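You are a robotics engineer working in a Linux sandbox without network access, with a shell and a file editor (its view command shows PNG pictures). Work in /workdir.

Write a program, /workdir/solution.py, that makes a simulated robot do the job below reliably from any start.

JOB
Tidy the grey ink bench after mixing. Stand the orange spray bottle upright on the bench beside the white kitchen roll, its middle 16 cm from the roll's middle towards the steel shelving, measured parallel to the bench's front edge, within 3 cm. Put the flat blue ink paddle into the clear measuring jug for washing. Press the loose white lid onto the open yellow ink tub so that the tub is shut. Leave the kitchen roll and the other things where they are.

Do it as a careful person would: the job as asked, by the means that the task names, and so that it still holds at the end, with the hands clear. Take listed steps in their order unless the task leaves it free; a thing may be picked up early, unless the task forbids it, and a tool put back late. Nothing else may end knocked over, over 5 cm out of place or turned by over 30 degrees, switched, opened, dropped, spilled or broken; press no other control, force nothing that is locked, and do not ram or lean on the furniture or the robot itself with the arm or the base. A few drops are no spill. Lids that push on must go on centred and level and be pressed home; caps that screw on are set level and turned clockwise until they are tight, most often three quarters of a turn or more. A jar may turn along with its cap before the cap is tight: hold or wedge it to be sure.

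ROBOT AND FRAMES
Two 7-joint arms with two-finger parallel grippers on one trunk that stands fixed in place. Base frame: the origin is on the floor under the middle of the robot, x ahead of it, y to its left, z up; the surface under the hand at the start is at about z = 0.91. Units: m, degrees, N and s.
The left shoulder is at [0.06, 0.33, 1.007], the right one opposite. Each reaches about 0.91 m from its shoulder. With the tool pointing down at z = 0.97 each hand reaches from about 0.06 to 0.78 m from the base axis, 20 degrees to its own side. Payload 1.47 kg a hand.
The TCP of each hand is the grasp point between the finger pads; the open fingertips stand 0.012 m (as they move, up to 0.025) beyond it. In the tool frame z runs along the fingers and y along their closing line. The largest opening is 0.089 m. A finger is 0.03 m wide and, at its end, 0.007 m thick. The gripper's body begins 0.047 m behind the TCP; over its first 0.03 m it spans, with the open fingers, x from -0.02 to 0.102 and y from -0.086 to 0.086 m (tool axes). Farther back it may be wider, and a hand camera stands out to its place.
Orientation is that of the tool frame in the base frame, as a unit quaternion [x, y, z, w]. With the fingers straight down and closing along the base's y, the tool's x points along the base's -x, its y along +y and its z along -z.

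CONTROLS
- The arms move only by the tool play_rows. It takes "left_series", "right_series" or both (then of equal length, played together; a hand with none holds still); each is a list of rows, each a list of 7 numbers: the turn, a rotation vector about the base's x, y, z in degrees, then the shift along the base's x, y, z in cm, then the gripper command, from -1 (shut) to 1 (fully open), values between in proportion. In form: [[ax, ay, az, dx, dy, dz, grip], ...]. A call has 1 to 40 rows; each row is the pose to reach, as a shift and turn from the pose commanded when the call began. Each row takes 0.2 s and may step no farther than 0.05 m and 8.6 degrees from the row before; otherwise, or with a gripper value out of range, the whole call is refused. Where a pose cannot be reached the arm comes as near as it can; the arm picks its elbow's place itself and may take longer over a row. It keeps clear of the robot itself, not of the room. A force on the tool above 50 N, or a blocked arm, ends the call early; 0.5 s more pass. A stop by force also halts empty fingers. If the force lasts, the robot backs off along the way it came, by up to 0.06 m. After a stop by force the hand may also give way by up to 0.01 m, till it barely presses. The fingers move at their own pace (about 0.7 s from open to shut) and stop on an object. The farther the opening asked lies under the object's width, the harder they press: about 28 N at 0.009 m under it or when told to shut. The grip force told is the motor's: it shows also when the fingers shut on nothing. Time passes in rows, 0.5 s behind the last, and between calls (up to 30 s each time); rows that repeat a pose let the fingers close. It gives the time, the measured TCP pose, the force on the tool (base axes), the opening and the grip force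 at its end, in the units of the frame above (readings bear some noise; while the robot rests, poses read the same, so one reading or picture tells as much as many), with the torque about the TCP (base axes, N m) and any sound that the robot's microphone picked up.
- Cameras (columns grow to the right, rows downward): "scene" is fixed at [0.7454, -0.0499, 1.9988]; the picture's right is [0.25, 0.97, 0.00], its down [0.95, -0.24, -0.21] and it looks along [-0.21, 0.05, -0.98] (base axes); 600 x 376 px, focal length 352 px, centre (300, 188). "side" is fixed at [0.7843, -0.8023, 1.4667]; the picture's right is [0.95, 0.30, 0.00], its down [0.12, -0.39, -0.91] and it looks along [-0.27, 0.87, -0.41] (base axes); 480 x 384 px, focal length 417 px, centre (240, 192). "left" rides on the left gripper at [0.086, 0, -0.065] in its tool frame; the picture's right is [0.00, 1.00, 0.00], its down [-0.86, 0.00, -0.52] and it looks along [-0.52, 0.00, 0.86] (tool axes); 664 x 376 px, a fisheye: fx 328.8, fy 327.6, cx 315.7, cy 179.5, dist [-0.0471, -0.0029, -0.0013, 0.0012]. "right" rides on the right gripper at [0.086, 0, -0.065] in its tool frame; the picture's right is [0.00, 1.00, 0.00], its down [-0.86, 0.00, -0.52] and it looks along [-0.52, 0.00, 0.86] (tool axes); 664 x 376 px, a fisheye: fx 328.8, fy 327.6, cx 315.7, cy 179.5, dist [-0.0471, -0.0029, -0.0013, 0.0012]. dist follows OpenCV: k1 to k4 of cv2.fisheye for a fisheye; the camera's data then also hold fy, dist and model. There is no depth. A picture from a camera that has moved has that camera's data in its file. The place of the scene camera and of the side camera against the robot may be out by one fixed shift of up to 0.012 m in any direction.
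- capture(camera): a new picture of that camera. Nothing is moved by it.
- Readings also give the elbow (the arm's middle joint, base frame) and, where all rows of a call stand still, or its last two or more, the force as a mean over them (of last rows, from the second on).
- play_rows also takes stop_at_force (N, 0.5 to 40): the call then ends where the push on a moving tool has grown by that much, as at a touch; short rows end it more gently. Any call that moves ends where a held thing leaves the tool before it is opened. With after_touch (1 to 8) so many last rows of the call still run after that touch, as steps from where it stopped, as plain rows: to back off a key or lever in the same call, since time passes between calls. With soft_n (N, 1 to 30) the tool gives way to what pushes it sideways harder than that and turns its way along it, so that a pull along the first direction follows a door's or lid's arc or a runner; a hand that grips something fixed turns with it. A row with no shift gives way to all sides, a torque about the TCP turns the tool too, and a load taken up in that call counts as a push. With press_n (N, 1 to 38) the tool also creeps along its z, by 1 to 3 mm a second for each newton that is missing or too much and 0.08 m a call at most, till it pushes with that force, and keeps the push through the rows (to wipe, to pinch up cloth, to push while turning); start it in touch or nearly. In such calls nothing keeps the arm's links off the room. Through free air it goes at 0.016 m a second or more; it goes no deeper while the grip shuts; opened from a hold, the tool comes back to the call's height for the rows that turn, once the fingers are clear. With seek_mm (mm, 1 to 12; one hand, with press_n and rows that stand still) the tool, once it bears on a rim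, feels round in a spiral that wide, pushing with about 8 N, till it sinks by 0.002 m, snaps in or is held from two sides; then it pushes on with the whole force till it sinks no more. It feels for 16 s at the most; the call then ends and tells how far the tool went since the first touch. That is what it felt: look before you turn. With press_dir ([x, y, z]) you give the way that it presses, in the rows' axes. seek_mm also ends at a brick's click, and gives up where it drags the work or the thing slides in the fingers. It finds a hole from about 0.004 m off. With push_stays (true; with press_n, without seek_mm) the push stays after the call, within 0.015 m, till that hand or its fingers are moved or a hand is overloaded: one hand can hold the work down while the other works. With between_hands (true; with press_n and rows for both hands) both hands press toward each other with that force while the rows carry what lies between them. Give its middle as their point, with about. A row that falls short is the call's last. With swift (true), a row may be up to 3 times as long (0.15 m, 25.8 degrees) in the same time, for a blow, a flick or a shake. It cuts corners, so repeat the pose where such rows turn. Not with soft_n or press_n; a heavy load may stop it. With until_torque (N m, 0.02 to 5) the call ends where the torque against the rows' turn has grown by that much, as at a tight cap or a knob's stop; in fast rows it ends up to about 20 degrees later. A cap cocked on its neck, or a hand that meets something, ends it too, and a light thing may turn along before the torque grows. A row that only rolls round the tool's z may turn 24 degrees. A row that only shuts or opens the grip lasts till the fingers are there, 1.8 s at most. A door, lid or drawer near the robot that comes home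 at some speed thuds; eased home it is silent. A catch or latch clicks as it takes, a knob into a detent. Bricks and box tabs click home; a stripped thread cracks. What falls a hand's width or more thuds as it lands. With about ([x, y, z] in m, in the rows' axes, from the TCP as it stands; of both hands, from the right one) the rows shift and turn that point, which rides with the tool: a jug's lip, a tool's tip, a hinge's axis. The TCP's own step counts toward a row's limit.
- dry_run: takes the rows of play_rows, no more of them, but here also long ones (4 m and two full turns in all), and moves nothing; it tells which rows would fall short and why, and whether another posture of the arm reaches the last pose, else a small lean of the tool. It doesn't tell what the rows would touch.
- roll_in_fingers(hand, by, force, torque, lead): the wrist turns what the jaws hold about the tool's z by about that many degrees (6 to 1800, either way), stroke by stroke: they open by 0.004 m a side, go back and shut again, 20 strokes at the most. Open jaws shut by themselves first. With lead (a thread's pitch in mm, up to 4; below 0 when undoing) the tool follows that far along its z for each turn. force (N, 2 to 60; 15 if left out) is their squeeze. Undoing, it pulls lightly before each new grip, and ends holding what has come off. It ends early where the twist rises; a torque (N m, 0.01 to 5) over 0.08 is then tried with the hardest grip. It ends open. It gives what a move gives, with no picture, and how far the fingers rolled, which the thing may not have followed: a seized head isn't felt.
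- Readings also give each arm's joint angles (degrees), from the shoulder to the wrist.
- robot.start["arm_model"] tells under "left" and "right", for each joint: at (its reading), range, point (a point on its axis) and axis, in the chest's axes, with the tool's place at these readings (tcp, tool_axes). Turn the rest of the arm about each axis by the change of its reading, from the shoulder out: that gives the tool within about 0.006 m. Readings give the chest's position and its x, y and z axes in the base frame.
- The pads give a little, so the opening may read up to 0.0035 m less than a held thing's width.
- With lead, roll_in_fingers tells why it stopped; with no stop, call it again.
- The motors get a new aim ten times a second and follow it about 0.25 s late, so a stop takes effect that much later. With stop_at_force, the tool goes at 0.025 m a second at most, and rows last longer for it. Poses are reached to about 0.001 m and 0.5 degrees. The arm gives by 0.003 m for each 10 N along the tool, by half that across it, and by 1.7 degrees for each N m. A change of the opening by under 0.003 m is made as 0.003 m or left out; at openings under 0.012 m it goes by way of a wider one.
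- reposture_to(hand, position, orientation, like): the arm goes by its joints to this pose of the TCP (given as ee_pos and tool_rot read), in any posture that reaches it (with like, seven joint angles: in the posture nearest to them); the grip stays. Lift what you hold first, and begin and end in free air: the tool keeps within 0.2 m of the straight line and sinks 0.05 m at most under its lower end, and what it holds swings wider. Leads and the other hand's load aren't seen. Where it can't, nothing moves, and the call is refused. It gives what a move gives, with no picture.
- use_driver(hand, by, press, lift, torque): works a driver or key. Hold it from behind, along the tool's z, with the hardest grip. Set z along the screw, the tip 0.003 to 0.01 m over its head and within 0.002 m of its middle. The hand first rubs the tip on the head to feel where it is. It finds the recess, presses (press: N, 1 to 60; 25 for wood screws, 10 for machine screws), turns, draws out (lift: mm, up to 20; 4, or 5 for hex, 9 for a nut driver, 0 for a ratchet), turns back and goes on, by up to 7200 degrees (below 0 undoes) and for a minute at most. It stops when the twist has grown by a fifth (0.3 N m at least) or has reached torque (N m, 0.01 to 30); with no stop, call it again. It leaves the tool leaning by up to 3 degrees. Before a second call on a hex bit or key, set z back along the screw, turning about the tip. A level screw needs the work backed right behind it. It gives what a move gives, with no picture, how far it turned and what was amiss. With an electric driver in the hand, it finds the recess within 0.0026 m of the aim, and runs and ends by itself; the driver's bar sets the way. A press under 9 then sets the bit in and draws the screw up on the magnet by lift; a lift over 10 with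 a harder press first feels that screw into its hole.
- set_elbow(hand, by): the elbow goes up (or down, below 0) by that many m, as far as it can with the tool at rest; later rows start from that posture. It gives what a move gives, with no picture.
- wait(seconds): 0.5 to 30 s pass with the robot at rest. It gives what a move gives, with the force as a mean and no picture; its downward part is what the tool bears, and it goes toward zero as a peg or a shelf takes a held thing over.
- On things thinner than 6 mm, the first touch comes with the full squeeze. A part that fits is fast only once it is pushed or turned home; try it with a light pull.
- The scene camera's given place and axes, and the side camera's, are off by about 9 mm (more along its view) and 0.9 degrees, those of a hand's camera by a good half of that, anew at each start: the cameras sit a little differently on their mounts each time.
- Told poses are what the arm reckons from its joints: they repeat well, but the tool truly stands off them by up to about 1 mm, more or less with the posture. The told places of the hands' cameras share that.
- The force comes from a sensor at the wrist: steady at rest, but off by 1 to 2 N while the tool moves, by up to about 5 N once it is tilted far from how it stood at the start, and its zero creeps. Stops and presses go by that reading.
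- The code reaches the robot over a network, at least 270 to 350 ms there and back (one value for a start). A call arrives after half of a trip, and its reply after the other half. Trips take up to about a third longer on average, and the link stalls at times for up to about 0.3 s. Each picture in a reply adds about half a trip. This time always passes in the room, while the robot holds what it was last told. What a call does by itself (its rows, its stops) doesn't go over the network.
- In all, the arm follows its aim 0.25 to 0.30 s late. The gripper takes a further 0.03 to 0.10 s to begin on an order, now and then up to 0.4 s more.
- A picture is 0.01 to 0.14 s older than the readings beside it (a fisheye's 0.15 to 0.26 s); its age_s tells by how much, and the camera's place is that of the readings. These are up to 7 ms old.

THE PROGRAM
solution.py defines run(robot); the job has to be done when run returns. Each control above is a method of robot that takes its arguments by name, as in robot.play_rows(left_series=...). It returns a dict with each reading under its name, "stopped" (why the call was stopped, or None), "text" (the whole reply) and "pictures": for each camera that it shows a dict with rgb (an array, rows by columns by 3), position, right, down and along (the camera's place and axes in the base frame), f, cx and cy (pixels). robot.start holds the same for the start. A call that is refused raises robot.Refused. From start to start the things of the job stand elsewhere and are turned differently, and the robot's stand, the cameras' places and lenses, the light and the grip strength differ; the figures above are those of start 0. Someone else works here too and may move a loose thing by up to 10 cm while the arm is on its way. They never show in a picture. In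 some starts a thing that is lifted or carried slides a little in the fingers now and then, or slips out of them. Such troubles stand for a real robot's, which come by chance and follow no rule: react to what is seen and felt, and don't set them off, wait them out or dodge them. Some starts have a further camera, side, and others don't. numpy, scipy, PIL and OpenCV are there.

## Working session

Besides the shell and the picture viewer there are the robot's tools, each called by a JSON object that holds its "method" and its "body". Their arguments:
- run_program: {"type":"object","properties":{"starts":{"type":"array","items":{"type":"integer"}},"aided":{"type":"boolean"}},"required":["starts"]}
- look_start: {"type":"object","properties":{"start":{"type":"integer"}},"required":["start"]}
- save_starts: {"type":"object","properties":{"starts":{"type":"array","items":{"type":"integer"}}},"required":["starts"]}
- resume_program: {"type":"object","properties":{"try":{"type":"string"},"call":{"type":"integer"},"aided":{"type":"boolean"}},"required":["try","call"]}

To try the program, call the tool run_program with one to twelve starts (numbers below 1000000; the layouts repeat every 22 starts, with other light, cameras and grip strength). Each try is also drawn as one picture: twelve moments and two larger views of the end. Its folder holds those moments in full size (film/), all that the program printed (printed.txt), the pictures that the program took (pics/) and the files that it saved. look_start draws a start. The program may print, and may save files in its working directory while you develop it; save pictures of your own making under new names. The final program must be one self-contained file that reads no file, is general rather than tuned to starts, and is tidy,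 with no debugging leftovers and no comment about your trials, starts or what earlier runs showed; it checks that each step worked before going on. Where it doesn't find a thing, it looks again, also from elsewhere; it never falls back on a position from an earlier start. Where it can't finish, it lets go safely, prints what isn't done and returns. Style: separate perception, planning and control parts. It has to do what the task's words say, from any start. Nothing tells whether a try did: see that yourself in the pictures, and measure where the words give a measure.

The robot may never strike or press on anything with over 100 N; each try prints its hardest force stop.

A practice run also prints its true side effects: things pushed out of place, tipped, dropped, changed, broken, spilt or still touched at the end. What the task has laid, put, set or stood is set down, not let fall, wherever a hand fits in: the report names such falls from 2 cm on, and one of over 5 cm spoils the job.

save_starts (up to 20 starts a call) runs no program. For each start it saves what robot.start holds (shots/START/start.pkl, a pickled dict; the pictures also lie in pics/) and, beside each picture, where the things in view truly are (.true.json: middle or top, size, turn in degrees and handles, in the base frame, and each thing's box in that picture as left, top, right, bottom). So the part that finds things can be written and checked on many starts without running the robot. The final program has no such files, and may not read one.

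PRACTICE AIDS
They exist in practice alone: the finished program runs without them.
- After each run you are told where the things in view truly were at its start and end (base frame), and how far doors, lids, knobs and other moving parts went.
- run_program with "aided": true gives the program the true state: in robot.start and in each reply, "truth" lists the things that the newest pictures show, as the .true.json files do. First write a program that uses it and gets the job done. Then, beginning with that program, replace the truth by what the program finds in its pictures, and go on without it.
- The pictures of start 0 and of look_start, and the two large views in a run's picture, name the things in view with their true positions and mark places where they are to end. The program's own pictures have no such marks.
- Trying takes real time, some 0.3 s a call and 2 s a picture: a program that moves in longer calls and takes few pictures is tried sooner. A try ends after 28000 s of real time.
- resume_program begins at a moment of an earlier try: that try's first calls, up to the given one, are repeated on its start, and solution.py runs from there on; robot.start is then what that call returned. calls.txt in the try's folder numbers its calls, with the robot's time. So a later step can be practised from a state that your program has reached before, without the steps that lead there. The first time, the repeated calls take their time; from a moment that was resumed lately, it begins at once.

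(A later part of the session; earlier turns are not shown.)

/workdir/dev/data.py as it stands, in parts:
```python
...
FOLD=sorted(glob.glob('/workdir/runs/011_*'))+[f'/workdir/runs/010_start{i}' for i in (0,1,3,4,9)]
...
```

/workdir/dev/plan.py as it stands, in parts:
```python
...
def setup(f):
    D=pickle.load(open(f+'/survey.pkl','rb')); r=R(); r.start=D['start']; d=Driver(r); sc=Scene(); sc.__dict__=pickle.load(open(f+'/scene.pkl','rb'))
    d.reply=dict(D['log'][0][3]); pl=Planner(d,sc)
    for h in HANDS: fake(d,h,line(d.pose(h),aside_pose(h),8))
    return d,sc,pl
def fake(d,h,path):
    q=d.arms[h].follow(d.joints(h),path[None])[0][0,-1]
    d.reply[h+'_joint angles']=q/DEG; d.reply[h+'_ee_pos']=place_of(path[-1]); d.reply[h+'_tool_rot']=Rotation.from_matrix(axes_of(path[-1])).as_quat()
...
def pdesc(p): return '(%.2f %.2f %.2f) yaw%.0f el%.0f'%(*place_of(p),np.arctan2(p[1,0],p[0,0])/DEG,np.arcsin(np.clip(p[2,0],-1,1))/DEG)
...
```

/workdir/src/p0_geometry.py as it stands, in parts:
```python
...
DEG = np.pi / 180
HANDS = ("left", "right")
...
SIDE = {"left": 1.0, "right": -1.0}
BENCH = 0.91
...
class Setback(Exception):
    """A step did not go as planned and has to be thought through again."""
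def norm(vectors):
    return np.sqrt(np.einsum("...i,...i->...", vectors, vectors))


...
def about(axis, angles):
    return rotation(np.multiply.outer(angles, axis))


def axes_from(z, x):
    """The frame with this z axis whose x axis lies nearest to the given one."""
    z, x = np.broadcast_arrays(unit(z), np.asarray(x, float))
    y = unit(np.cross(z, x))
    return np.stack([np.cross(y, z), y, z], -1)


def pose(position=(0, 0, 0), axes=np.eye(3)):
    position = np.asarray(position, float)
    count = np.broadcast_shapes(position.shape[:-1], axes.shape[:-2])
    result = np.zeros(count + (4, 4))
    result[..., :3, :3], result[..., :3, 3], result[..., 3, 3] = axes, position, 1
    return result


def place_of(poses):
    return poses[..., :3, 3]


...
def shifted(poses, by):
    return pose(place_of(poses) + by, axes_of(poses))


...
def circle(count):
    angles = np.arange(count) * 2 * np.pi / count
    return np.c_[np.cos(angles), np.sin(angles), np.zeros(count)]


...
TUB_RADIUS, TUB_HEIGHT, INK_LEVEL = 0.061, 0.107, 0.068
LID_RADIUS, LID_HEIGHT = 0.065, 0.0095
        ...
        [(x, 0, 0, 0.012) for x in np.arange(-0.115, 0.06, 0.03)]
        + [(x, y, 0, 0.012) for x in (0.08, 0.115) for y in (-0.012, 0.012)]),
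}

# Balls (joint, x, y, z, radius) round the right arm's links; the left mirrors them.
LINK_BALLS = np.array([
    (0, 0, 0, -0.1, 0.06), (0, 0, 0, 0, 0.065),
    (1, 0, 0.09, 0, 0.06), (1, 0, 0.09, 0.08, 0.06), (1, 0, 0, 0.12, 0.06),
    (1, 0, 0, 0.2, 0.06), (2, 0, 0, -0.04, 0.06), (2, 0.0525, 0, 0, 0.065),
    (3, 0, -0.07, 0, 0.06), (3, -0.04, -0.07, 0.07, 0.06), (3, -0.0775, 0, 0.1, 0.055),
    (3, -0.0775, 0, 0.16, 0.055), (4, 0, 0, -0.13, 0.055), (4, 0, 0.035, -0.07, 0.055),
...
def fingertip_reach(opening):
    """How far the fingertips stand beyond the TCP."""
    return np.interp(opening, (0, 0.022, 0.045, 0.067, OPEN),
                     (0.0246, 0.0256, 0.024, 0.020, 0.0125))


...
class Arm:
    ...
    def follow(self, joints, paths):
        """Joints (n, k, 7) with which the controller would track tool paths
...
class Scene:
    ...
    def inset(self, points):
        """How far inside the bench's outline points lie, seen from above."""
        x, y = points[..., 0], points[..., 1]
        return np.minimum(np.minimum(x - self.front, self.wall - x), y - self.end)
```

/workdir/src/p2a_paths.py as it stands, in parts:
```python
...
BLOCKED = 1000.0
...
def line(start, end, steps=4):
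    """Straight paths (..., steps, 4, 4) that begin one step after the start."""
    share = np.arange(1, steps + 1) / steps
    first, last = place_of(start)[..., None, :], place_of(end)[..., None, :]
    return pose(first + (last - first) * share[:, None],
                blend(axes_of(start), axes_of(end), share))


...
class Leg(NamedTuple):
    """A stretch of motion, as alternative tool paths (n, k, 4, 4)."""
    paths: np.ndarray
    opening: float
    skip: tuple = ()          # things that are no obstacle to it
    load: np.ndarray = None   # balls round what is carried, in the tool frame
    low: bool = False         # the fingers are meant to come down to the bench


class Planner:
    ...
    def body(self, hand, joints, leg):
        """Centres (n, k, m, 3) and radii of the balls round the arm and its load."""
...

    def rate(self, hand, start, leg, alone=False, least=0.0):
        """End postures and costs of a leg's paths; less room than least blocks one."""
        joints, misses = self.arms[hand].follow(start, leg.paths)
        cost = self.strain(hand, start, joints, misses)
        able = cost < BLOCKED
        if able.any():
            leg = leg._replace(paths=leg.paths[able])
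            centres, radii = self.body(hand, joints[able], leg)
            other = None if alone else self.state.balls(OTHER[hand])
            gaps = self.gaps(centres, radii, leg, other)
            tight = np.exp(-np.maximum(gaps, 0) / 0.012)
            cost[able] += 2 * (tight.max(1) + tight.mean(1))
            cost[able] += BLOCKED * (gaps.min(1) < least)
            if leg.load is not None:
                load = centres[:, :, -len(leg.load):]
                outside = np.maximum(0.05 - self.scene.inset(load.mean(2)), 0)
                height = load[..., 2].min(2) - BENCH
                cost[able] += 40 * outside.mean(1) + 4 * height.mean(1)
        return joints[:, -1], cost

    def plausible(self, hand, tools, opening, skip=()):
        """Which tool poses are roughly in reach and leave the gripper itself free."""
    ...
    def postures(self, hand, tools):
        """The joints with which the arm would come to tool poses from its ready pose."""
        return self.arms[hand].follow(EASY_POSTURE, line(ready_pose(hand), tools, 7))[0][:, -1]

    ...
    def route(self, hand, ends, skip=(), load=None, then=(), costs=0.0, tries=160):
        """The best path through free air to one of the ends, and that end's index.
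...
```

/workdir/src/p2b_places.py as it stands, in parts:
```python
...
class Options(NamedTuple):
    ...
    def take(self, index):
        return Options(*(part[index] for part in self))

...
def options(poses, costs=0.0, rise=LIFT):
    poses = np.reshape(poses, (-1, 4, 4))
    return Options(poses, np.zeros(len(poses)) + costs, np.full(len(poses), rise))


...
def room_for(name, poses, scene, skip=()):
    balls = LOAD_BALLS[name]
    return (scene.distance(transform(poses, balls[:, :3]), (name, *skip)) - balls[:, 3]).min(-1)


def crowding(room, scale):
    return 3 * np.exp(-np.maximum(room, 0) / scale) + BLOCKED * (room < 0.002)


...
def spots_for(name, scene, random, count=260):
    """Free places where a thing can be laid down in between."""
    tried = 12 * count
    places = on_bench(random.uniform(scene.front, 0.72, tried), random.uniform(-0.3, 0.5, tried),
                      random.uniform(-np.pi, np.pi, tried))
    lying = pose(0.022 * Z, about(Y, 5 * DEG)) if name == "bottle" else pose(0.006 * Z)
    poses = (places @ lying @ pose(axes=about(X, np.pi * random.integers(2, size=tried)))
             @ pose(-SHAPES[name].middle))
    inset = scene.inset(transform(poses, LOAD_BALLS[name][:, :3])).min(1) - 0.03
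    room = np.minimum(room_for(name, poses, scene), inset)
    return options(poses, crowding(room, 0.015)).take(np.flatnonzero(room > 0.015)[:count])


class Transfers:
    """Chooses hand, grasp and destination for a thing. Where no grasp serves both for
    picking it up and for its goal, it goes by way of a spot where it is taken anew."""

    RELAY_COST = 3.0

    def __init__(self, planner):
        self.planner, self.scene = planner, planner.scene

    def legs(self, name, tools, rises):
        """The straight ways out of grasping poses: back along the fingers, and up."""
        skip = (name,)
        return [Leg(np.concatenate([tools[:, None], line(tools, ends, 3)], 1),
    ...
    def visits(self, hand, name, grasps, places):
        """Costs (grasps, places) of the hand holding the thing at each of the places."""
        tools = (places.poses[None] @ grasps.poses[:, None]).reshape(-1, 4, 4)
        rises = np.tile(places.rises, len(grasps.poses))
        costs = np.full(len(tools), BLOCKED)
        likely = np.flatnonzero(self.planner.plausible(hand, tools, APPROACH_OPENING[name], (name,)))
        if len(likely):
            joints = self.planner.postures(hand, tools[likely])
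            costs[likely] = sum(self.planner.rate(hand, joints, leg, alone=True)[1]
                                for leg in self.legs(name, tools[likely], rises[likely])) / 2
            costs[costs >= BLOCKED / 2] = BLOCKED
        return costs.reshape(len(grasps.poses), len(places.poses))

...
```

```bash
cd /workdir/src; python3 - <<'E'
s=open('p2a_paths.py').read()
s=s.replace('''    low: bool = False         # the fingers are meant to come down to the bench
''','''    low: bool = False         # the fingers are meant to come down to the bench
    alone: bool = False       # the other arm will not stand where it is now
''')
s=s.replace("def rate(self, hand, start, leg, alone=False, least=0.0):","def rate(self, hand, start, leg, least=0.0):")
s=s.replace("other = None if alone else","other = None if leg.alone else")
s=s.replace('''            cost[able] += 2 * (tight.max(1) + tight.mean(1))
''','''            cost[able] += 1.5 * (tight.max(1) + tight.mean(1)) + 8 * tight.max(1) ** 4
''')
open('p2a_paths.py','w').write(s)
s=open('p2b_places.py').read()
s=s.replace("self.planner.rate(hand, joints, leg, alone=True)[1]","self.planner.rate(hand, joints, leg._replace(alone=True))[1]")
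s=s.replace("RELAY_COST = 3.0","RELAY_COST = 7.0")
s=s.replace("random.uniform(-0.3, 0.5, tried)","random.uniform(-0.3, 0.44, tried)")
s=s.replace('''    return options(poses, crowding(room, 0.015)).take(np.flatnonzero(room > 0.015)[:count])''','''    detour = norm(place_of(places - scene.things[name]))
    spots = options(poses, crowding(room, 0.015) + 2 * detour)
    return spots.take(np.flatnonzero(room > 0.015)[:count])''')
open('p2b_places.py','w').write(s)
s=open('p0_geometry.py').read()
s=s.replace('''(0.08, 0.115) for y in (-0.012, 0.012)]),
''','''(0.08, 0.115) for y in (-0.012, 0.012)]),
    "lid": np.c_[circle(20) * (LID_RADIUS - 0.005) + 0.005 * Z, np.full(20, 0.006)],
''')
open('p0_geometry.py','w').write(s)
E
cat > p2c_lid.py <<'E'


# ----- The lid is wider than a gripper opens, so both hands clamp it between them -----

CLAMP_OPENING = 0.045     # half open, the two fingers of a hand cradle the lid's edge
CLAMP_RADIUS = 0.0748     # from the lid's middle to a TCP when its fingers touch
CLAMP_PLAY = 0.011        # how much farther out the hands come and go
CLAMP_HEIGHT = fingertip_reach(CLAMP_OPENING) + 0.0012
CARRY_HEIGHT = TUB_HEIGHT + 0.02


def clamp_pose(hand, lids, radius=CLAMP_RADIUS):
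    """A hand's pose at the edge of lids whose x axes point to the left hand."""
    outward = SIDE[hand] * X
    return lids @ pose(radius * outward + CLAMP_HEIGHT * Z, axes_from(-Z, outward))


def finger_poses(places):
    """Tool poses that point straight down with shut fingertips on a place, variously turned."""
    return pose(places + fingertip_reach(0) * Z,
                about(Z, np.arange(0, 360, 30) * DEG) @ axes_from(-Z, X))


class Clamp(NamedTuple):
    """Where the lid is taken up and where the tub stands, both turned as the hands are."""
    lid: np.ndarray
    tub: np.ndarray


class Lidding:
    """Plans how the lid gets onto the tub, if need be after being slid to a freer place."""

    def __init__(self, planner):
        self.planner, self.scene = planner, planner.scene

    def legs(self, hand, clamp):
        """One hand's way down to the lid, up, across to the tub, and down and away."""
        wide = CLAMP_RADIUS + CLAMP_PLAY
        beside, leaving = clamp_pose(hand, clamp.lid, wide), clamp_pose(hand, clamp.tub, wide)
        raised = [shifted(end, CARRY_HEIGHT * Z) for end in clamp]
        stages = [
            (line(shifted(beside, 0.09 * Z), beside, 3), ()),
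            (clamp_pose(hand, line(clamp.lid, raised[0], 3)), ()),
            (clamp_pose(hand, line(*raised, 6)), ("tub",)),
            (line(shifted(leaving, 0.09 * Z), shifted(leaving, 0.19 * Z), 4), ("tub",))]
        return [Leg(paths, CLAMP_OPENING, ("lid", *skip), low=True, alone=True)
                for paths, skip in stages]

    def costs(self, clamps, starts=None):
        """Costs of alternative clamps, for the arms in these postures or in their usual ones."""
        total, bodies = 0, []
        for hand in HANDS:
            legs = self.legs(hand, clamps)
            joints = starts[hand] if starts else self.planner.postures(hand, legs[0].paths[:, 0])
            whole = legs[0]._replace(paths=np.concatenate([leg.paths for leg in legs], 1))
            bodies.append(self.planner.body(
                hand, self.planner.arms[hand].follow(joints, whole.paths)[0], whole))
            for leg in legs:
                joints, cost = self.planner.rate(hand, joints, leg)
                total = total + cost / 4
        (left, sizes), (right, _) = bodies
        links = slice(-len(LINK_BALLS), None)
        apart = np.minimum(*((norm(arm[:, :, links, None] - other[:, :, None]) - sizes[links, None]
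                              - sizes).min((1, 2, 3)) for arm, other in ((left, right), (right, left))))
        carried = line(*(shifted(end, CARRY_HEIGHT * Z) for end in clamps), 8)
        total += crowding(apart, 0.012) + crowding(room_for("lid", carried, self.scene, ("tub",)).min(1), 0.005)
        return np.where(total < BLOCKED / 4, total, BLOCKED)

    def free_headings(self, places, height, radius):
        """For places on the bench, all ways of turning the clamp that leave the hands free."""
        poses = pose(places[:, None], about(Z, np.arange(-15, 196, 15) * DEG))
        flat = shifted(poses.reshape(-1, 4, 4), height * Z)
        free = [self.planner.plausible(hand, clamp_pose(hand, flat, radius), CLAMP_OPENING, ("lid",))
                for hand in HANDS]
        return poses.reshape(-1, 4, 4)[free[0] & free[1]]

    def slides(self):
        """Places to which the lid can be slid in a straight line."""
        here = place_of(self.scene.things["lid"])
        places = here + np.vstack([circle(12) * length for length in (0.03, 0.06, 0.1, 0.14)])
        room = room_for("lid", line(pose(here), pose(places), 8), self.scene).min(1)
        least = min(0.01, room_for("lid", pose(here), self.scene))
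        return places[(room >= least) & (self.scene.inset(places) > LID_RADIUS + 0.02)]

    def clamp(self):
        """The best clamp; its lid may lie elsewhere than the lid does now."""
        here = place_of(self.scene.things["lid"])
        wide = CLAMP_RADIUS + CLAMP_PLAY
        tubs = self.free_headings(place_of(self.scene.things["tub"])[None], TUB_HEIGHT, wide)
        best, least = None, BLOCKED
        for places, toll in ((here[None], 0.0), (self.slides(), 4.0)):
            lids = self.free_headings(places, 0.0, wide)
            first, last = np.nonzero(lids[:, :3, 0] @ tubs[:, :3, 0].T > np.cos(80 * DEG))
            tried = self.planner.random.permutation(len(first))[:400]
            if len(tried) and least > toll + 3:
                clamps = Clamp(lids[first[tried]], tubs[last[tried]])
                turned = 1 - (clamps.lid[:, :3, 0] * clamps.tub[:, :3, 0]).sum(1)
                costs = self.costs(clamps) + toll + 12 * norm(place_of(clamps.lid) - here) + 2 * turned
                if costs.min() < least:
                    best, least = Clamp(*(end[costs.argmin()] for end in clamps)), costs.min()
        if best is None:
            raise Setback("the hands cannot get round the lid")
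        return best

    def way_to_clamp(self, hand, clamp):
        legs = self.legs(hand, clamp)
        above = shifted(clamp_pose(hand, clamp.lid, CLAMP_RADIUS + CLAMP_PLAY), 0.09 * Z)
        return self.planner.route(hand, above, then=legs, tries=320)[0]

    def best_finger(self, start, end):
        """The hand, and its tool poses, for pushing down on the lid from start to end."""
        choices = []
        for hand in HANDS:
            tools = finger_poses(start)
            joints = self.planner.postures(hand, tools)
            leg = self.finger_leg(tools, end - start)._replace(alone=True)
            choices.append((hand, options(tools).best(4, self.planner.rate(hand, joints, leg)[1])))
        hand, tools = min(choices, key=lambda choice: choice[1].costs.min(initial=BLOCKED))
        if not len(tools.poses):
            raise Setback("no hand can push down on the lid")
        return hand, tools.poses

    def finger_leg(self, tools, slide):
        ends = shifted(tools, slide)
        stages = (shifted(tools, 0.05 * Z), tools, ends, shifted(ends, 0.05 * Z))
        paths = np.concatenate([line(*stage, 3) for stage in zip(stages, stages[1:])], 1)
        skip = ("lid", "tub") if tools[0, 2, 3] > BENCH + TUB_HEIGHT else ("lid",)
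        return Leg(paths, 0.0, skip, low=True)

    def way_to_finger(self, hand, tools, slide):
        return self.planner.route(hand, shifted(tools, 0.05 * Z), then=[self.finger_leg(tools, slide)])[0]
E
cat > ../dev/plan2.py <<'E'
from plan import *
for f in FOLD[:11]:
    d,sc,pl=setup(f); sc.__dict__=pickle.load(open(f+'/scene2.pkl','rb')); L=Lidding(pl); t=time.time()
    try:
        c=L.clamp(); sl=place_of(c.lid-sc.things['lid'])
        print(f[-3:],pdesc(c.lid),pdesc(c.tub),'slide',sl[:2],'cost %.1f'%L.costs(Clamp(c.lid[None],c.tub[None]))[0],end=' ')
        if norm(sl)>0.001:
            p=place_of(sc.things['lid'])+LID_HEIGHT*Z; h,tools=L.best_finger(p,p+sl); print(h,end=' '); sc.things['lid']=c.lid
        for h in HANDS: fake(d,h,L.way_to_clamp(h,c))
        print('real %.1f'%L.costs(Clamp(c.lid[None],c.tub[None]),{h:d.joints(h) for h in HANDS})[0],[np.round(d.joints(h)/DEG).astype(int).tolist() for h in HANDS],'t%.1f'%(time.time()-t))
    except Setback as e: print(f[-3:],e)
E
cd ../dev; python3 plan.py | cut -c1-150; python3 plan2.py
```

```text
110 bottle right c11.1 x0.060 z0.000 tilt30 cam+1 room 32 -> (0.47 0.18 0.94) yaw83 el-5 room 33 [ 36  36  20  81   2  43 -35] t3.5
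110 bottle left c2.7 x0.076 z0.000 tilt-15 cam+1 room 37 -> (0.66 0.23 0.91) yaw-120 el90 room 28 [ 17  31  19  97 -84  89 127] t3.9
110 paddle right c4.0 x-0.086 z0.024 tilt10 cam+1 room 6 -> (0.76 -0.25 1.03) yaw165 el-63 room 10 [   6   19    4   90  -46   28 -124] t2.3
111 bottle left c12.7 x0.076 z-0.008 tilt35 cam+1 room 12 -> (0.42 0.48 0.94) yaw-40 el-5 room 37 [  1 -15 -23 142  32  41 -84] t2.5
111 bottle left c2.0 x0.076 z0.000 tilt-15 cam+1 room 37 -> (0.68 0.29 0.91) yaw-120 el90 room 29 [ 20  27   4 101 -83  78 126] t2.6
111 paddle left c0.9 x-0.107 z0.025 tilt20 cam-1 room 37 -> (0.86 -0.09 1.03) yaw-30 el-63 room 24 [ 27  56  -2  67  -6 -40   7] t1.9
112 bottle left c12.2 x0.060 z0.000 tilt5 cam+1 room 37 -> (0.79 0.28 0.94) yaw159 el-5 room 37 [ 19  50 -35  55  26  82 151] t2.1
112 bottle left c8.0 x0.060 z0.000 tilt-15 cam+1 room 37 -> (0.52 0.17 0.94) yaw-144 el-5 room 26 [ -7  -6  39 130 -20  48 -99] t2.3
112 bottle left c3.3 x0.076 z0.000 tilt-10 cam+1 room 32 -> (0.72 0.50 0.94) yaw-102 el-5 room 21 [-21  37  25  75 -32  70 -93] t2.7
112 paddle right c0.8 x-0.105 z0.024 tilt15 cam+1 room 37 -> (0.57 -0.07 1.03) yaw180 el-63 room 37 [  34   -5   -3  114  -42   36 -122] t3.3
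113 bottle left c10.6 x0.076 z0.000 tilt20 cam+1 room 31 -> (0.46 0.41 0.94) yaw-34 el-5 room 37 [ -9  -6   1 133  15  43 -52] t2.9
113 bottle left c2.7 x0.076 z0.000 tilt-15 cam+1 room 37 -> (0.63 0.36 0.91) yaw165 el90 room 21 [ 96 -57 -94 146   6 -41 -63] t3.4
113 paddle right c1.0 x-0.089 z0.024 tilt15 cam+1 room 31 -> (0.67 -0.21 1.03) yaw165 el-63 room 23 [  14    3    0  107  -42   33 -122] t3.2
114 bottle left c10.2 x0.076 z-0.008 tilt-25 cam-1 room 11 -> (0.67 0.40 0.94) yaw-100 el-5 room 36 [ 34  28 -29  92 -19  64  97] t3.5
114 bottle left c2.2 x0.076 z0.000 tilt-35 cam-1 room 37 -> (0.53 0.24 0.91) yaw-120 el90 room 12 [ 26   2   8 124 -59  73 -58] t4.2
114 paddle left c1.0 x-0.093 z0.025 tilt25 cam-1 room 37 -> (0.71 -0.02 1.03) yaw-15 el-63 room 26 [  30   10    4  114 -150   40  155] t3.4
115 bottle left c11.8 x0.076 z0.000 tilt10 cam+1 room 37 -> (0.73 0.20 0.94) yaw107 el-5 room 22 [ 19  42 -21  64   9  78 108] t2.9
115 bottle left c4.6 x0.076 z0.000 tilt-15 cam+1 room 32 -> (0.59 0.33 0.91) yaw-105 el90 room 8 [ 68  28 -49 112 -57  73 126] t2.7
115 paddle right c1.1 x-0.107 z0.025 tilt20 cam+1 room 21 -> (0.66 -0.09 1.03) yaw180 el-63 room 37 [  24   10    1   94  -28   39 -139] t3.0
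116 bottle left c11.6 x0.076 z0.000 tilt15 cam+1 room 37 -> (0.33 0.48 0.94) yaw-42 el-5 room 37 [  2 -29 -23 149  -2  53 -59] t3.0
116 bottle left c2.8 x0.076 z0.000 tilt-30 cam-1 room 37 -> (0.59 0.31 0.91) yaw180 el90 room 11 [ 41  -2 -33 151  14 -30 171] t2.7
116 paddle right c0.9 x-0.105 z0.024 tilt15 cam+1 room 32 -> (0.60 -0.12 1.03) yaw180 el-63 room 37 [  18   -3    5  113  -36   30 -131] t2.7
117 bottle left c11.1 x0.076 z0.000 tilt20 cam+1 room 30 -> (0.41 0.50 0.94) yaw-99 el-5 room 37 [  -4  -15  -19  137    9   65 -125] t2.6
117 bottle right c1.8 x0.076 z0.000 tilt-35 cam-1 room 36 -> (0.60 0.21 0.91) yaw180 el90 room 21 [ 68  41 -21  77 -49  40 -93] t3.0
117 paddle right c1.7 x-0.107 z0.025 tilt20 cam+1 room 37 -> (0.81 -0.26 1.03) yaw-45 el-63 room 36 [ 50  37 -32  87 -91  66 -56] t1.8
118 bottle left c11.3 x0.060 z0.000 tilt10 cam+1 room 34 -> (0.52 -0.04 0.94) yaw-78 el-5 room 37 [ 30  32  16  80  -6  65 -32] t3.4
118 bottle right c7.3 x0.076 z0.000 tilt-30 cam-1 room 37 -> (0.52 -0.27 0.94) yaw90 el-5 room 37 [ 57  18 -30 105 -22  77 125] t3.7
118 bottle left c2.1 x0.076 z0.000 tilt-35 cam-1 room 37 -> (0.60 0.28 0.91) yaw-120 el90 room 12 [ 43  10 -21 115 -60  64 -64] t3.9
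118 paddle right c1.7 x-0.107 z0.025 tilt20 cam+1 room 25 -> (0.79 -0.04 1.03) yaw60 el-63 room 26 [ 137  -56 -104   91   77   27   47] t2.3
119 bottle left c17.8 x0.076 z-0.008 tilt40 cam+1 room 4 -> (0.61 0.21 0.94) yaw37 el-5 room 37 [ 39  17 -28 111 -33  35  75] t2.8
119 bottle left c7.4 x0.060 z0.000 tilt-10 cam+1 room 30 -> (0.68 0.24 0.91) yaw150 el90 room 5 [ 114  -68 -102  134   -8  -36  -63] t2.8
119 paddle left c3.3 x-0.086 z0.024 tilt10 cam+1 room 37 -> (0.68 -0.16 1.03) yaw-60 el-63 room 19 [ 28  27   0 103 146  64  27] t2.6
120 bottle right c13.6 x0.076 z0.000 tilt30 cam+1 room 14 -> (0.44 0.23 0.94) yaw77 el-5 room 25 [ 45  42  16  72  -3  43 -20] t3.3
120 bottle left c2.7 x0.076 z0.000 tilt-15 cam+1 room 24 -> (0.62 0.13 0.91) yaw165 el90 room 17 [-25  31  57 139  21 -60 -33] t3.6
120 paddle right c1.2 x-0.078 z0.024 tilt-10 cam-1 room 37 -> (0.84 -0.17 1.03) yaw-135 el-63 room 21 [-19  43  41  71  53  23 -87] t2.3
110 (0.48 0.07 0.91) yaw105 el0 (0.39 -0.14 0.91) yaw90 el0 slide [0. 0.] cost 1.9 real 0.9 [[17, -9, 7, 117, 1, 72, 128], [30, 13, 7, 92, -2, 76, 112]] t0.9
111 (0.55 0.16 0.91) yaw90 el0 (0.50 -0.16 0.91) yaw90 el0 slide [ 0.   -0.03] cost 1.3 left real 1.6 [[16, 3, -6, 103, 0, 73, 99], [29, 37, 18, 58, -11, 87, 135]] t1.7
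112 (0.45 0.17 0.91) yaw120 el0 (0.37 -0.08 0.91) yaw45 el0 slide [ 0.  -0.1] cost 4.6 left real 2.6 [[-1, -24, 12, 131, 5, 74, 128], [22, 32, 35, 69, -17, 84, 114]] t1.5
113 the hands cannot get round the lid
114 the hands cannot get round the lid
115 (0.45 0.08 0.91) yaw120 el0 (0.39 -0.09 0.91) yaw45 el0 slide [ 0.   -0.14] cost 4.6 left real 2.5 [[10, -18, 15, 125, 5, 72, 142], [8, 17, 36, 89, -10, 77, 105]] t1.6
116 (0.45 0.18 0.91) yaw120 el0 (0.37 -0.09 0.91) yaw45 el0 slide [0. 0.] cost 3.3 real 1.2 [[4, -24, 7, 131, 3, 73, 130], [24, 33, 34, 68, -17, 85, 114]] t1.0
117 (0.45 0.08 0.91) yaw105 el0 (0.41 -0.22 0.91) yaw75 el0 slide [0. 0.] cost 3.0 real 0.9 [[9, -15, 13, 123, 4, 72, 126], [25, 10, 15, 95, -3, 75, 116]] t1.1
118 (0.47 0.17 0.91) yaw90 el0 (0.36 -0.02 0.91) yaw135 el0 slide [ 0.015 -0.026] cost 1.5 left real 1000.0 [[-23, -15, 30, 121, 8, 72, 94], [43, 20, 3, 81, -1, 79, 136]] t1.9
119 (0.55 0.14 0.91) yaw105 el0 (0.48 -0.14 0.91) yaw90 el0 slide [0. 0.] cost 1.2 real 1.8 [[10, 0, 4, 107, 0, 73, 118], [29, 37, 14, 56, -8, 88, 116]] t1.1
120 (0.50 0.08 0.91) yaw120 el0 (0.47 -0.11 0.91) yaw90 el0 slide [0.   0.06] cost 1.4 right real 1.3 [[24, -8, 0, 116, 0, 72, 144], [28, 23, 9, 77, -4, 80, 97]] t1.8
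```

```bash
cd /workdir && ls -la src dev && wc -l src/*.py && cat src/p0_geometry.py
```

```text
dev:
total 23912
drwxr-xr-x 2 agent agent     4096 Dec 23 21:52 .
drwxr-xr-x 8 agent agent     4096 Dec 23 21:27 ..
-rw-r--r-- 1 agent agent   458716 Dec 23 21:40 a.png
-rw-r--r-- 1 agent agent  1526129 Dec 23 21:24 b.png
-rw-r--r-- 1 agent agent     3157 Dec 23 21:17 base0.py
-rw-r--r-- 1 agent agent     4130 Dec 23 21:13 cal.py
-rw-r--r-- 1 agent agent     2091 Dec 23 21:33 data.py
-rw-r--r-- 1 agent agent     1110 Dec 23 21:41 det.py
-rw-r--r-- 1 agent agent     2111 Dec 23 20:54 e1.py
-rw-r--r-- 1 agent agent     1429 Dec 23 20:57 e2.py
-rw-r--r-- 1 agent agent     2078 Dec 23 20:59 e3.py
-rw-r--r-- 1 agent agent     1474 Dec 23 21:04 e4.py
-rw-r--r-- 1 agent agent     1548 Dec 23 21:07 e5.py
-rw-r--r-- 1 agent agent      926 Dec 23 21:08 e6.py
-rw-r--r-- 1 agent agent     1779 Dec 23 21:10 e7.py
-rw-r--r-- 1 agent agent      989 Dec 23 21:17 e8.py
-rw-r--r-- 1 agent agent     1418 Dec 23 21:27 e9.py
-rw-r--r-- 1 agent agent     2383 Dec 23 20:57 geo.py
-rw-r--r-- 1 agent agent      615 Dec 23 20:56 k0.py
-rw-r--r-- 1 agent agent     1816 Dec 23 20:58 kin1.py
-rw-r--r-- 1 agent agent   508787 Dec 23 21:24 m0.png
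-rw-r--r-- 1 agent agent  3020614 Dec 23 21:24 m1.png
-rw-r--r-- 1 agent agent  2023079 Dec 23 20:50 m2.png
-rw-r--r-- 1 agent agent  2166105 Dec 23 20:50 m3.png
-rw-r--r-- 1 agent agent      526 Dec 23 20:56 mont.py
-rw-r--r-- 1 agent agent     1371 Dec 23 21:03 ov.py
-rw-r--r-- 1 agent agent     2001 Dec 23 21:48 plan.py
-rw-r--r-- 1 agent agent      773 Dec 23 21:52 plan2.py
-rw-r--r-- 1 agent agent     1796 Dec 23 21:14 slab.py
-rw-r--r-- 1 agent agent      718 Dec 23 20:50 summ.py
-rw-r--r-- 1 agent agent      728 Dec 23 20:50 summ2.py
-rw-r--r-- 1 agent agent     2222 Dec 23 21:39 t.py
-rw-r--r-- 1 agent agent 14661289 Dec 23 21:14 v003.pkl

src:
total 92
drwxr-xr-x 2 agent agent  4096 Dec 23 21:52 .
drwxr-xr-x 8 agent agent  4096 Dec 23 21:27 ..
-rw-r--r-- 1 agent agent 13798 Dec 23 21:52 p0_geometry.py
-rw-r--r-- 1 agent agent  9410 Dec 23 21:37 p1a_views.py
-rw-r--r-- 1 agent agent 11305 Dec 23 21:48 p1b_find.py
-rw-r--r-- 1 agent agent  4450 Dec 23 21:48 p1c_eyes.py
-rw-r--r-- 1 agent agent  9036 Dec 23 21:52 p2a_paths.py
-rw-r--r-- 1 agent agent  9896 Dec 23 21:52 p2b_places.py
-rw-r--r-- 1 agent agent  6835 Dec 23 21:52 p2c_lid.py
-rw-r--r-- 1 agent agent  3029 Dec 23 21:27 p3a_state.py
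  328 src/p0_geometry.py
  188 src/p1a_views.py
  239 src/p1b_find.py
   99 src/p1c_eyes.py
  180 src/p2a_paths.py
  191 src/p2b_places.py
  131 src/p2c_lid.py
   66 src/p3a_state.py
 1422 total
"""Tidy the ink bench: stand the spray bottle beside the kitchen roll, put the
paddle into the measuring jug and press the lid onto the ink tub.

The file has five parts: geometry, perception, planning, control and the job.
Lengths are in metres, angles in radians, poses are 4 x 4 matrices in the base
frame, and most functions work on whole arrays of points or poses at once.
"""
import itertools
from functools import cached_property
from typing import NamedTuple

import cv2
import numpy as np
from scipy.ndimage import map_coordinates
from scipy.optimize import least_squares
from scipy.spatial import ConvexHull
from scipy.spatial.transform import Rotation

# =============================================================================
# Geometry: poses, the shapes of the things and the shape of the robot
# =============================================================================

X, Y, Z = np.eye(3)
DEG = np.pi / 180
HANDS = ("left", "right")
OTHER = {"left": "right", "right": "left"}
SIDE = {"left": 1.0, "right": -1.0}
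BENCH = 0.91
OPEN = 0.0887


class Setback(Exception):
    """A step did not go as planned and has to be thought through again."""


def norm(vectors):
    return np.sqrt(np.einsum("...i,...i->...", vectors, vectors))


def unit(vectors):
    vectors = np.asarray(vectors, float)
    return vectors / (norm(vectors)[..., None] + 1e-12)


def rotation(vectors):
    """Rotation matrices from rotation vectors."""
    vectors = np.asarray(vectors, float)
    matrices = Rotation.from_rotvec(vectors.reshape(-1, 3)).as_matrix()
    return matrices.reshape(vectors.shape + (3,))


def rotation_vector(matrices):
    vectors = Rotation.from_matrix(matrices.reshape(-1, 3, 3)).as_rotvec()
    return vectors.reshape(matrices.shape[:-1])


def about(axis, angles):
    return rotation(np.multiply.outer(angles, axis))


def axes_from(z, x):
    """The frame with this z axis whose x axis lies nearest to the given one."""
    z, x = np.broadcast_arrays(unit(z), np.asarray(x, float))
    y = unit(np.cross(z, x))
    return np.stack([np.cross(y, z), y, z], -1)


def pose(position=(0, 0, 0), axes=np.eye(3)):
    position = np.asarray(position, float)
    count = np.broadcast_shapes(position.shape[:-1], axes.shape[:-2])
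    result = np.zeros(count + (4, 4))
    result[..., :3, :3], result[..., :3, 3], result[..., 3, 3] = axes, position, 1
    return result


def place_of(poses):
    return poses[..., :3, 3]


def axes_of(poses):
    return poses[..., :3, :3]


def shifted(poses, by):
    return pose(place_of(poses) + by, axes_of(poses))


def backed(poses, by):
    """Tool poses drawn back along the fingers."""
    return shifted(poses, -by * poses[..., :3, 2])


def inverse(poses):
    return np.linalg.inv(poses)


def transform(poses, points):
    """Points (..., n, 3) given in the frames of poses (..., 4, 4)."""
    return points @ axes_of(poses).swapaxes(-1, -2) + place_of(poses)[..., None, :]


def seen_from(one_pose, points):
    return (points - place_of(one_pose)) @ axes_of(one_pose)


def on_bench(x, y, yaw=0.0):
    return pose(np.stack(np.broadcast_arrays(x, y, BENCH), -1), about(Z, yaw))


def combine(*sides):
    """Signed distance from the signed distances along perpendicular directions."""
    sides = np.array(np.broadcast_arrays(*sides))
    return np.sqrt((np.maximum(sides, 0) ** 2).sum(0)) + np.minimum(sides.max(0), 0)


def circle(count):
    angles = np.arange(count) * 2 * np.pi / count
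    return np.c_[np.cos(angles), np.sin(angles), np.zeros(count)]


def lathed(*levels):
    """Corners of a round or oval piece, from (height, half width[, half depth]) levels."""
    return np.vstack([circle(32) * (level[1], level[-1], 0) + level[0] * Z for level in levels])


def mirrored(*corners):
    """Corners of a piece that is symmetric about its xz plane."""
    return np.vstack([np.array(corners) * (1, y, 1) for y in (-1, 1)])


def block(xs, half_width, zs):
    return mirrored(*itertools.product(xs, [half_width], zs))


def laid(corners):
    """An upright piece laid down along x."""
    return corners[..., [2, 0, 1]]


class Shape:
    """A union of convex pieces; the plain ones don't have the thing's telling colour."""

    def __init__(self, *coloured, plain=()):
        self.coloured, self.pieces = len(coloured), coloured + plain
        self.planes = [np.unique(ConvexHull(piece).equations.round(6), axis=0)
                       for piece in self.pieces]
        self.corners = np.vstack(self.pieces)
        self.middle = (self.corners.min(0) + self.corners.max(0)) / 2
        self.radius = norm(self.corners - self.middle).max()

    def distance(self, points):
        result = norm(points - self.middle) - self.radius
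        near = result < 0.08
        result[near] = np.min([(points[near] @ planes[:, :3].T + planes[:, 3]).max(1)
                               for planes in self.planes], 0)
        return result


# Round things and the brush have their origin on the bench, and the jug's x points
# to its handle. The bottle's x runs from its foot to its head and its y towards the
# trigger. The paddle's x runs from its middle to the blade and its y across it.

TUB_RADIUS, TUB_HEIGHT, INK_LEVEL = 0.061, 0.107, 0.068
LID_RADIUS, LID_HEIGHT = 0.065, 0.0095
ROLL_RADIUS, ROLL_HEIGHT = 0.056, 0.23
JUG_RADIUS, JUG_HEIGHT, JUG_FLOOR = 0.058, 0.145, 0.006
PADDLE_HALF, HANDLE_WIDTH, BOTTLE_WIDTH, BOTTLE_DEPTH = 0.125, 0.022, 0.083, 0.052

SHAPES = {
    "bottle": Shape(
        laid(lathed((0.0, 0.0385, 0.0235), (0.005, 0.0415, 0.026), (0.078, 0.0415, 0.026),
                    (0.09, 0.039, 0.025), (0.112, 0.0295, 0.021), (0.144, 0.014, 0.014))),
        laid(lathed((0.14, 0.014), (0.17, 0.014))),
        laid(lathed((0.167, 0.017), (0.19, 0.017))),
        laid(block((0.037, 0.044), 0.007, (0.155, 0.195))),
        laid(block((0.046, 0.058), 0.009, (0.2, 0.22))),
        plain=(laid(block((-0.042, 0.046), 0.015, (0.19, 0.225))),)),
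    "paddle": Shape(
        block((-PADDLE_HALF, 0.04), 0.011, (-0.005, 0.005)),
        mirrored(*[(x, y, z) for x, y in ((0.04, 0.011), (0.06, 0.022), (PADDLE_HALF, 0.022))
                   for z in (-0.002, 0.002)])),
    "brush": Shape(
        mirrored(*[(x, y, z) for x, y in ((-0.08, 0.028), (0.045, 0.031), (0.081, 0.004))
                   for z in (0.018, 0.038)]),
        mirrored((-0.076, 0.015, 0.04), (-0.068, 0.015, 0.074), (-0.055, 0.009, 0.084),
                 (0.036, 0.009, 0.084), (0.05, 0.015, 0.072), (0.064, 0.015, 0.04)),
        plain=(block((-0.075, 0.06), 0.028, (0.0, 0.02)),)),
    "jug": Shape(
        lathed((0.0, 0.051), (JUG_HEIGHT, JUG_RADIUS + 0.002)),
        block((-0.072, 0.102), 0.014, (0.12, JUG_HEIGHT)),
        block((0.08, 0.102), 0.014, (0.04, JUG_HEIGHT))),
    "tub": Shape(lathed((0.0, 0.055), (TUB_HEIGHT, TUB_RADIUS))),
    "lid": Shape(lathed((0.0, LID_RADIUS), (LID_HEIGHT, LID_RADIUS))),
    "roll": Shape(lathed((0.0, ROLL_RADIUS), (ROLL_HEIGHT, ROLL_RADIUS))),
}

# Balls (x, y, z, radius) that cover what a hand may carry.
LOAD_BALLS = {
    "bottle": np.array(
        [(x, y, 0, 0.028) for x in (0.02, 0.05, 0.08) for y in (-0.016, 0.016)]
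        + [(0.12, 0, 0, 0.026), (0.16, 0, 0, 0.02), (0.165, 0.042, 0, 0.013)]
        + [(0.207, y, 0, 0.021) for y in (-0.026, 0.008, 0.042)]),
    "paddle": np.array(
        [(x, 0, 0, 0.012) for x in np.arange(-0.115, 0.06, 0.03)]
        + [(x, y, 0, 0.012) for x in (0.08, 0.115) for y in (-0.012, 0.012)]),
    "lid": np.c_[circle(20) * (LID_RADIUS - 0.005) + 0.005 * Z, np.full(20, 0.006)],
}

# Balls (joint, x, y, z, radius) round the right arm's links; the left mirrors them.
LINK_BALLS = np.array([
    (0, 0, 0, -0.1, 0.06), (0, 0, 0, 0, 0.065),
    (1, 0, 0.09, 0, 0.06), (1, 0, 0.09, 0.08, 0.06), (1, 0, 0, 0.12, 0.06),
    (1, 0, 0, 0.2, 0.06), (2, 0, 0, -0.04, 0.06), (2, 0.0525, 0, 0, 0.065),
    (3, 0, -0.07, 0, 0.06), (3, -0.04, -0.07, 0.07, 0.06), (3, -0.0775, 0, 0.1, 0.055),
    (3, -0.0775, 0, 0.16, 0.055), (4, 0, 0, -0.13, 0.055), (4, 0, 0.035, -0.07, 0.055),
    (4, 0, 0.06, 0, 0.052), (5, 0, 0, 0, 0.052), (5, -0.076, 0, -0.012, 0.05),
    (5, -0.076, 0, 0.045, 0.05)])
FINGER_BALLS = 12
CAMERA_IN_TOOL = pose((0.086, 0, -0.065), axes_from((-0.52, 0, 0.86), Y))


def fingertip_reach(opening):
    """How far the fingertips stand beyond the TCP."""
    return np.interp(opening, (0, 0.022, 0.045, 0.067, OPEN),
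                     (0.0246, 0.0256, 0.024, 0.020, 0.0125))


def hand_balls(opening):
    """Balls round the gripper in the tool frame, those of the fingers first."""
    tip, half = fingertip_reach(opening), opening / 2
    balls = [(x * (0.015 - radius), y * (half + radius), tip - back, radius)
             for back, radius in ((0.004, 0.004), (0.02, 0.008), (0.04, 0.01))
             for x in (-1, 1) for y in (-1, 1)]
    for y in (-1, 1):
        balls += [(0, y * (half + 0.018), tip - 0.056, 0.017),               # knuckles
                  (0, y * (0.047 + 0.62 * half), tip - 0.078, 0.016),
                  (-0.012, y * 0.014, -0.057, 0.011), (0.012, y * 0.014, -0.057, 0.011),
                  (0, y * 0.028, -0.075, 0.027), (0, y * 0.024, -0.11, 0.033),  # body
                  (0, y * 0.018, -0.15, 0.042),
                  (-0.049, y * 0.009, -0.092, 0.012), (-0.049, y * 0.009, -0.114, 0.012)]
    balls += [(0.09, 0, -0.078, 0.026), (0.064, 0, -0.115, 0.026)]           # camera
    return np.array(balls)


class Arm:
    """Kinematics of one arm, for many postures at once."""

    def __init__(self, hand, start):
        model = start["arm_model"][hand]
        chest = pose(start["chest position"], np.array(start["chest axes"]).T)
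        points = transform(chest, np.array(model["point"] + [model["tcp"]]))
        axes = unit(model["axis"]) @ axes_of(chest).T
        tool = axes_of(chest) @ np.array(model["tool_axes"]).T
        for i, reading in enumerate(model["at"]):
            undo = rotation(-axes[i] * reading * DEG)
            points[i + 1:] = (points[i + 1:] - points[i]) @ undo.T + points[i]
            axes[i + 1:] = axes[i + 1:] @ undo.T
            tool = undo @ tool
        self.shoulder, self.links, self.axes = points[0], np.diff(points, axis=0), axes
        self.tool = axes_from(tool[:, 2], tool[:, 0])
        self.cross = np.cross(np.eye(3), axes[:, None])
        self.limits = np.array(model["range"]).T * DEG
        self.link_balls = LINK_BALLS * (1, 1, -SIDE[hand], 1, 1)

    def frames(self, joints):
        """Places (n, 8, 3) and axes (n, 8, 3, 3) of the seven joints and the tool."""
        sin, cos = np.sin(joints)[..., None, None], np.cos(joints)[..., None, None]
        turns = np.eye(3) + sin * self.cross + (1 - cos) * (self.cross @ self.cross)
        places, axes = [np.tile(self.shoulder, (len(joints), 1))], [turns[:, 0]]
        for i in range(7):
            places.append(places[-1] + axes[-1] @ self.links[i])
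            axes.append(axes[-1] @ (turns[:, i + 1] if i < 6 else self.tool))
        return np.stack(places, 1), np.stack(axes, 1)

    def follow(self, joints, paths):
        """Joints (n, k, 7) with which the controller would track tool paths
        (n, k, 4, 4), moving them as little as it can, and by how much it misses."""
        joints = np.broadcast_to(joints, (len(paths), 7))
        postures, misses = [], []
        for targets in paths.swapaxes(0, 1):
            for _ in range(3):
                places, axes = self.frames(joints)
                turn = np.cross(axes[:, 7], axes_of(targets), axis=1).sum(2) / 2
                error = np.hstack([place_of(targets) - places[:, 7], 0.25 * turn])
                spin = np.einsum("nijk,ik->nij", axes[:, :7], self.axes)
                sweep = np.cross(spin, places[:, 7:] - places[:, :7])
                jacobian = np.concatenate([sweep, 0.25 * spin], 2)
                gram = jacobian.swapaxes(1, 2) @ jacobian + 2e-5 * np.eye(6)
                step = (jacobian @ np.linalg.solve(gram, error[..., None]))[..., 0]
                joints = joints + step / np.maximum(1, norm(step) / 0.5)[:, None]
            postures.append(joints)
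            misses.append(norm(error))
        return np.stack(postures, 1), np.stack(misses, 1)

    def balls(self, joints, opening):
        """Centres (n, m, 3) and radii (m) of the balls round the hand, then the arm."""
        places, axes = self.frames(joints)
        hand = hand_balls(opening)
        balls = np.vstack([hand, self.link_balls[:, 1:]])
        link = np.r_[np.full(len(hand), 7), self.link_balls[:, 0]].astype(int)
        offsets = np.einsum("nmij,mj->nmi", axes[:, link], balls[:, :3])
        return places[:, link] + offsets, balls[:, 3]


class Scene:
    """What is known of the bench and of the things on it."""

    def __init__(self):
        self.things = {}
        self.front = self.wall = self.end = None

    def distance(self, points, skip=()):
        """How far points are from the furniture and the things, the bench top apart."""
        x, y, z = np.moveaxis(points, -1, 0)
        if self.front is None:
            return np.minimum(combine(0.2 - x, z - BENCH - ROLL_HEIGHT - 0.03), 0.82 - x)
        shelving = combine(self.front + 0.15 - x, y - self.end)
        sundries = combine(self.front - x, y - self.end - 0.27, z - BENCH - 0.095)
        result = np.minimum(self.wall - x, np.minimum(shelving, sundries))
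        for name, where in self.things.items():
            if name not in skip:
                result = np.minimum(result, SHAPES[name].distance(seen_from(where, points)))
        return result

    def inset(self, points):
        """How far inside the bench's outline points lie, seen from above."""
        x, y = points[..., 0], points[..., 1]
        return np.minimum(np.minimum(x - self.front, self.wall - x), y - self.end)
```

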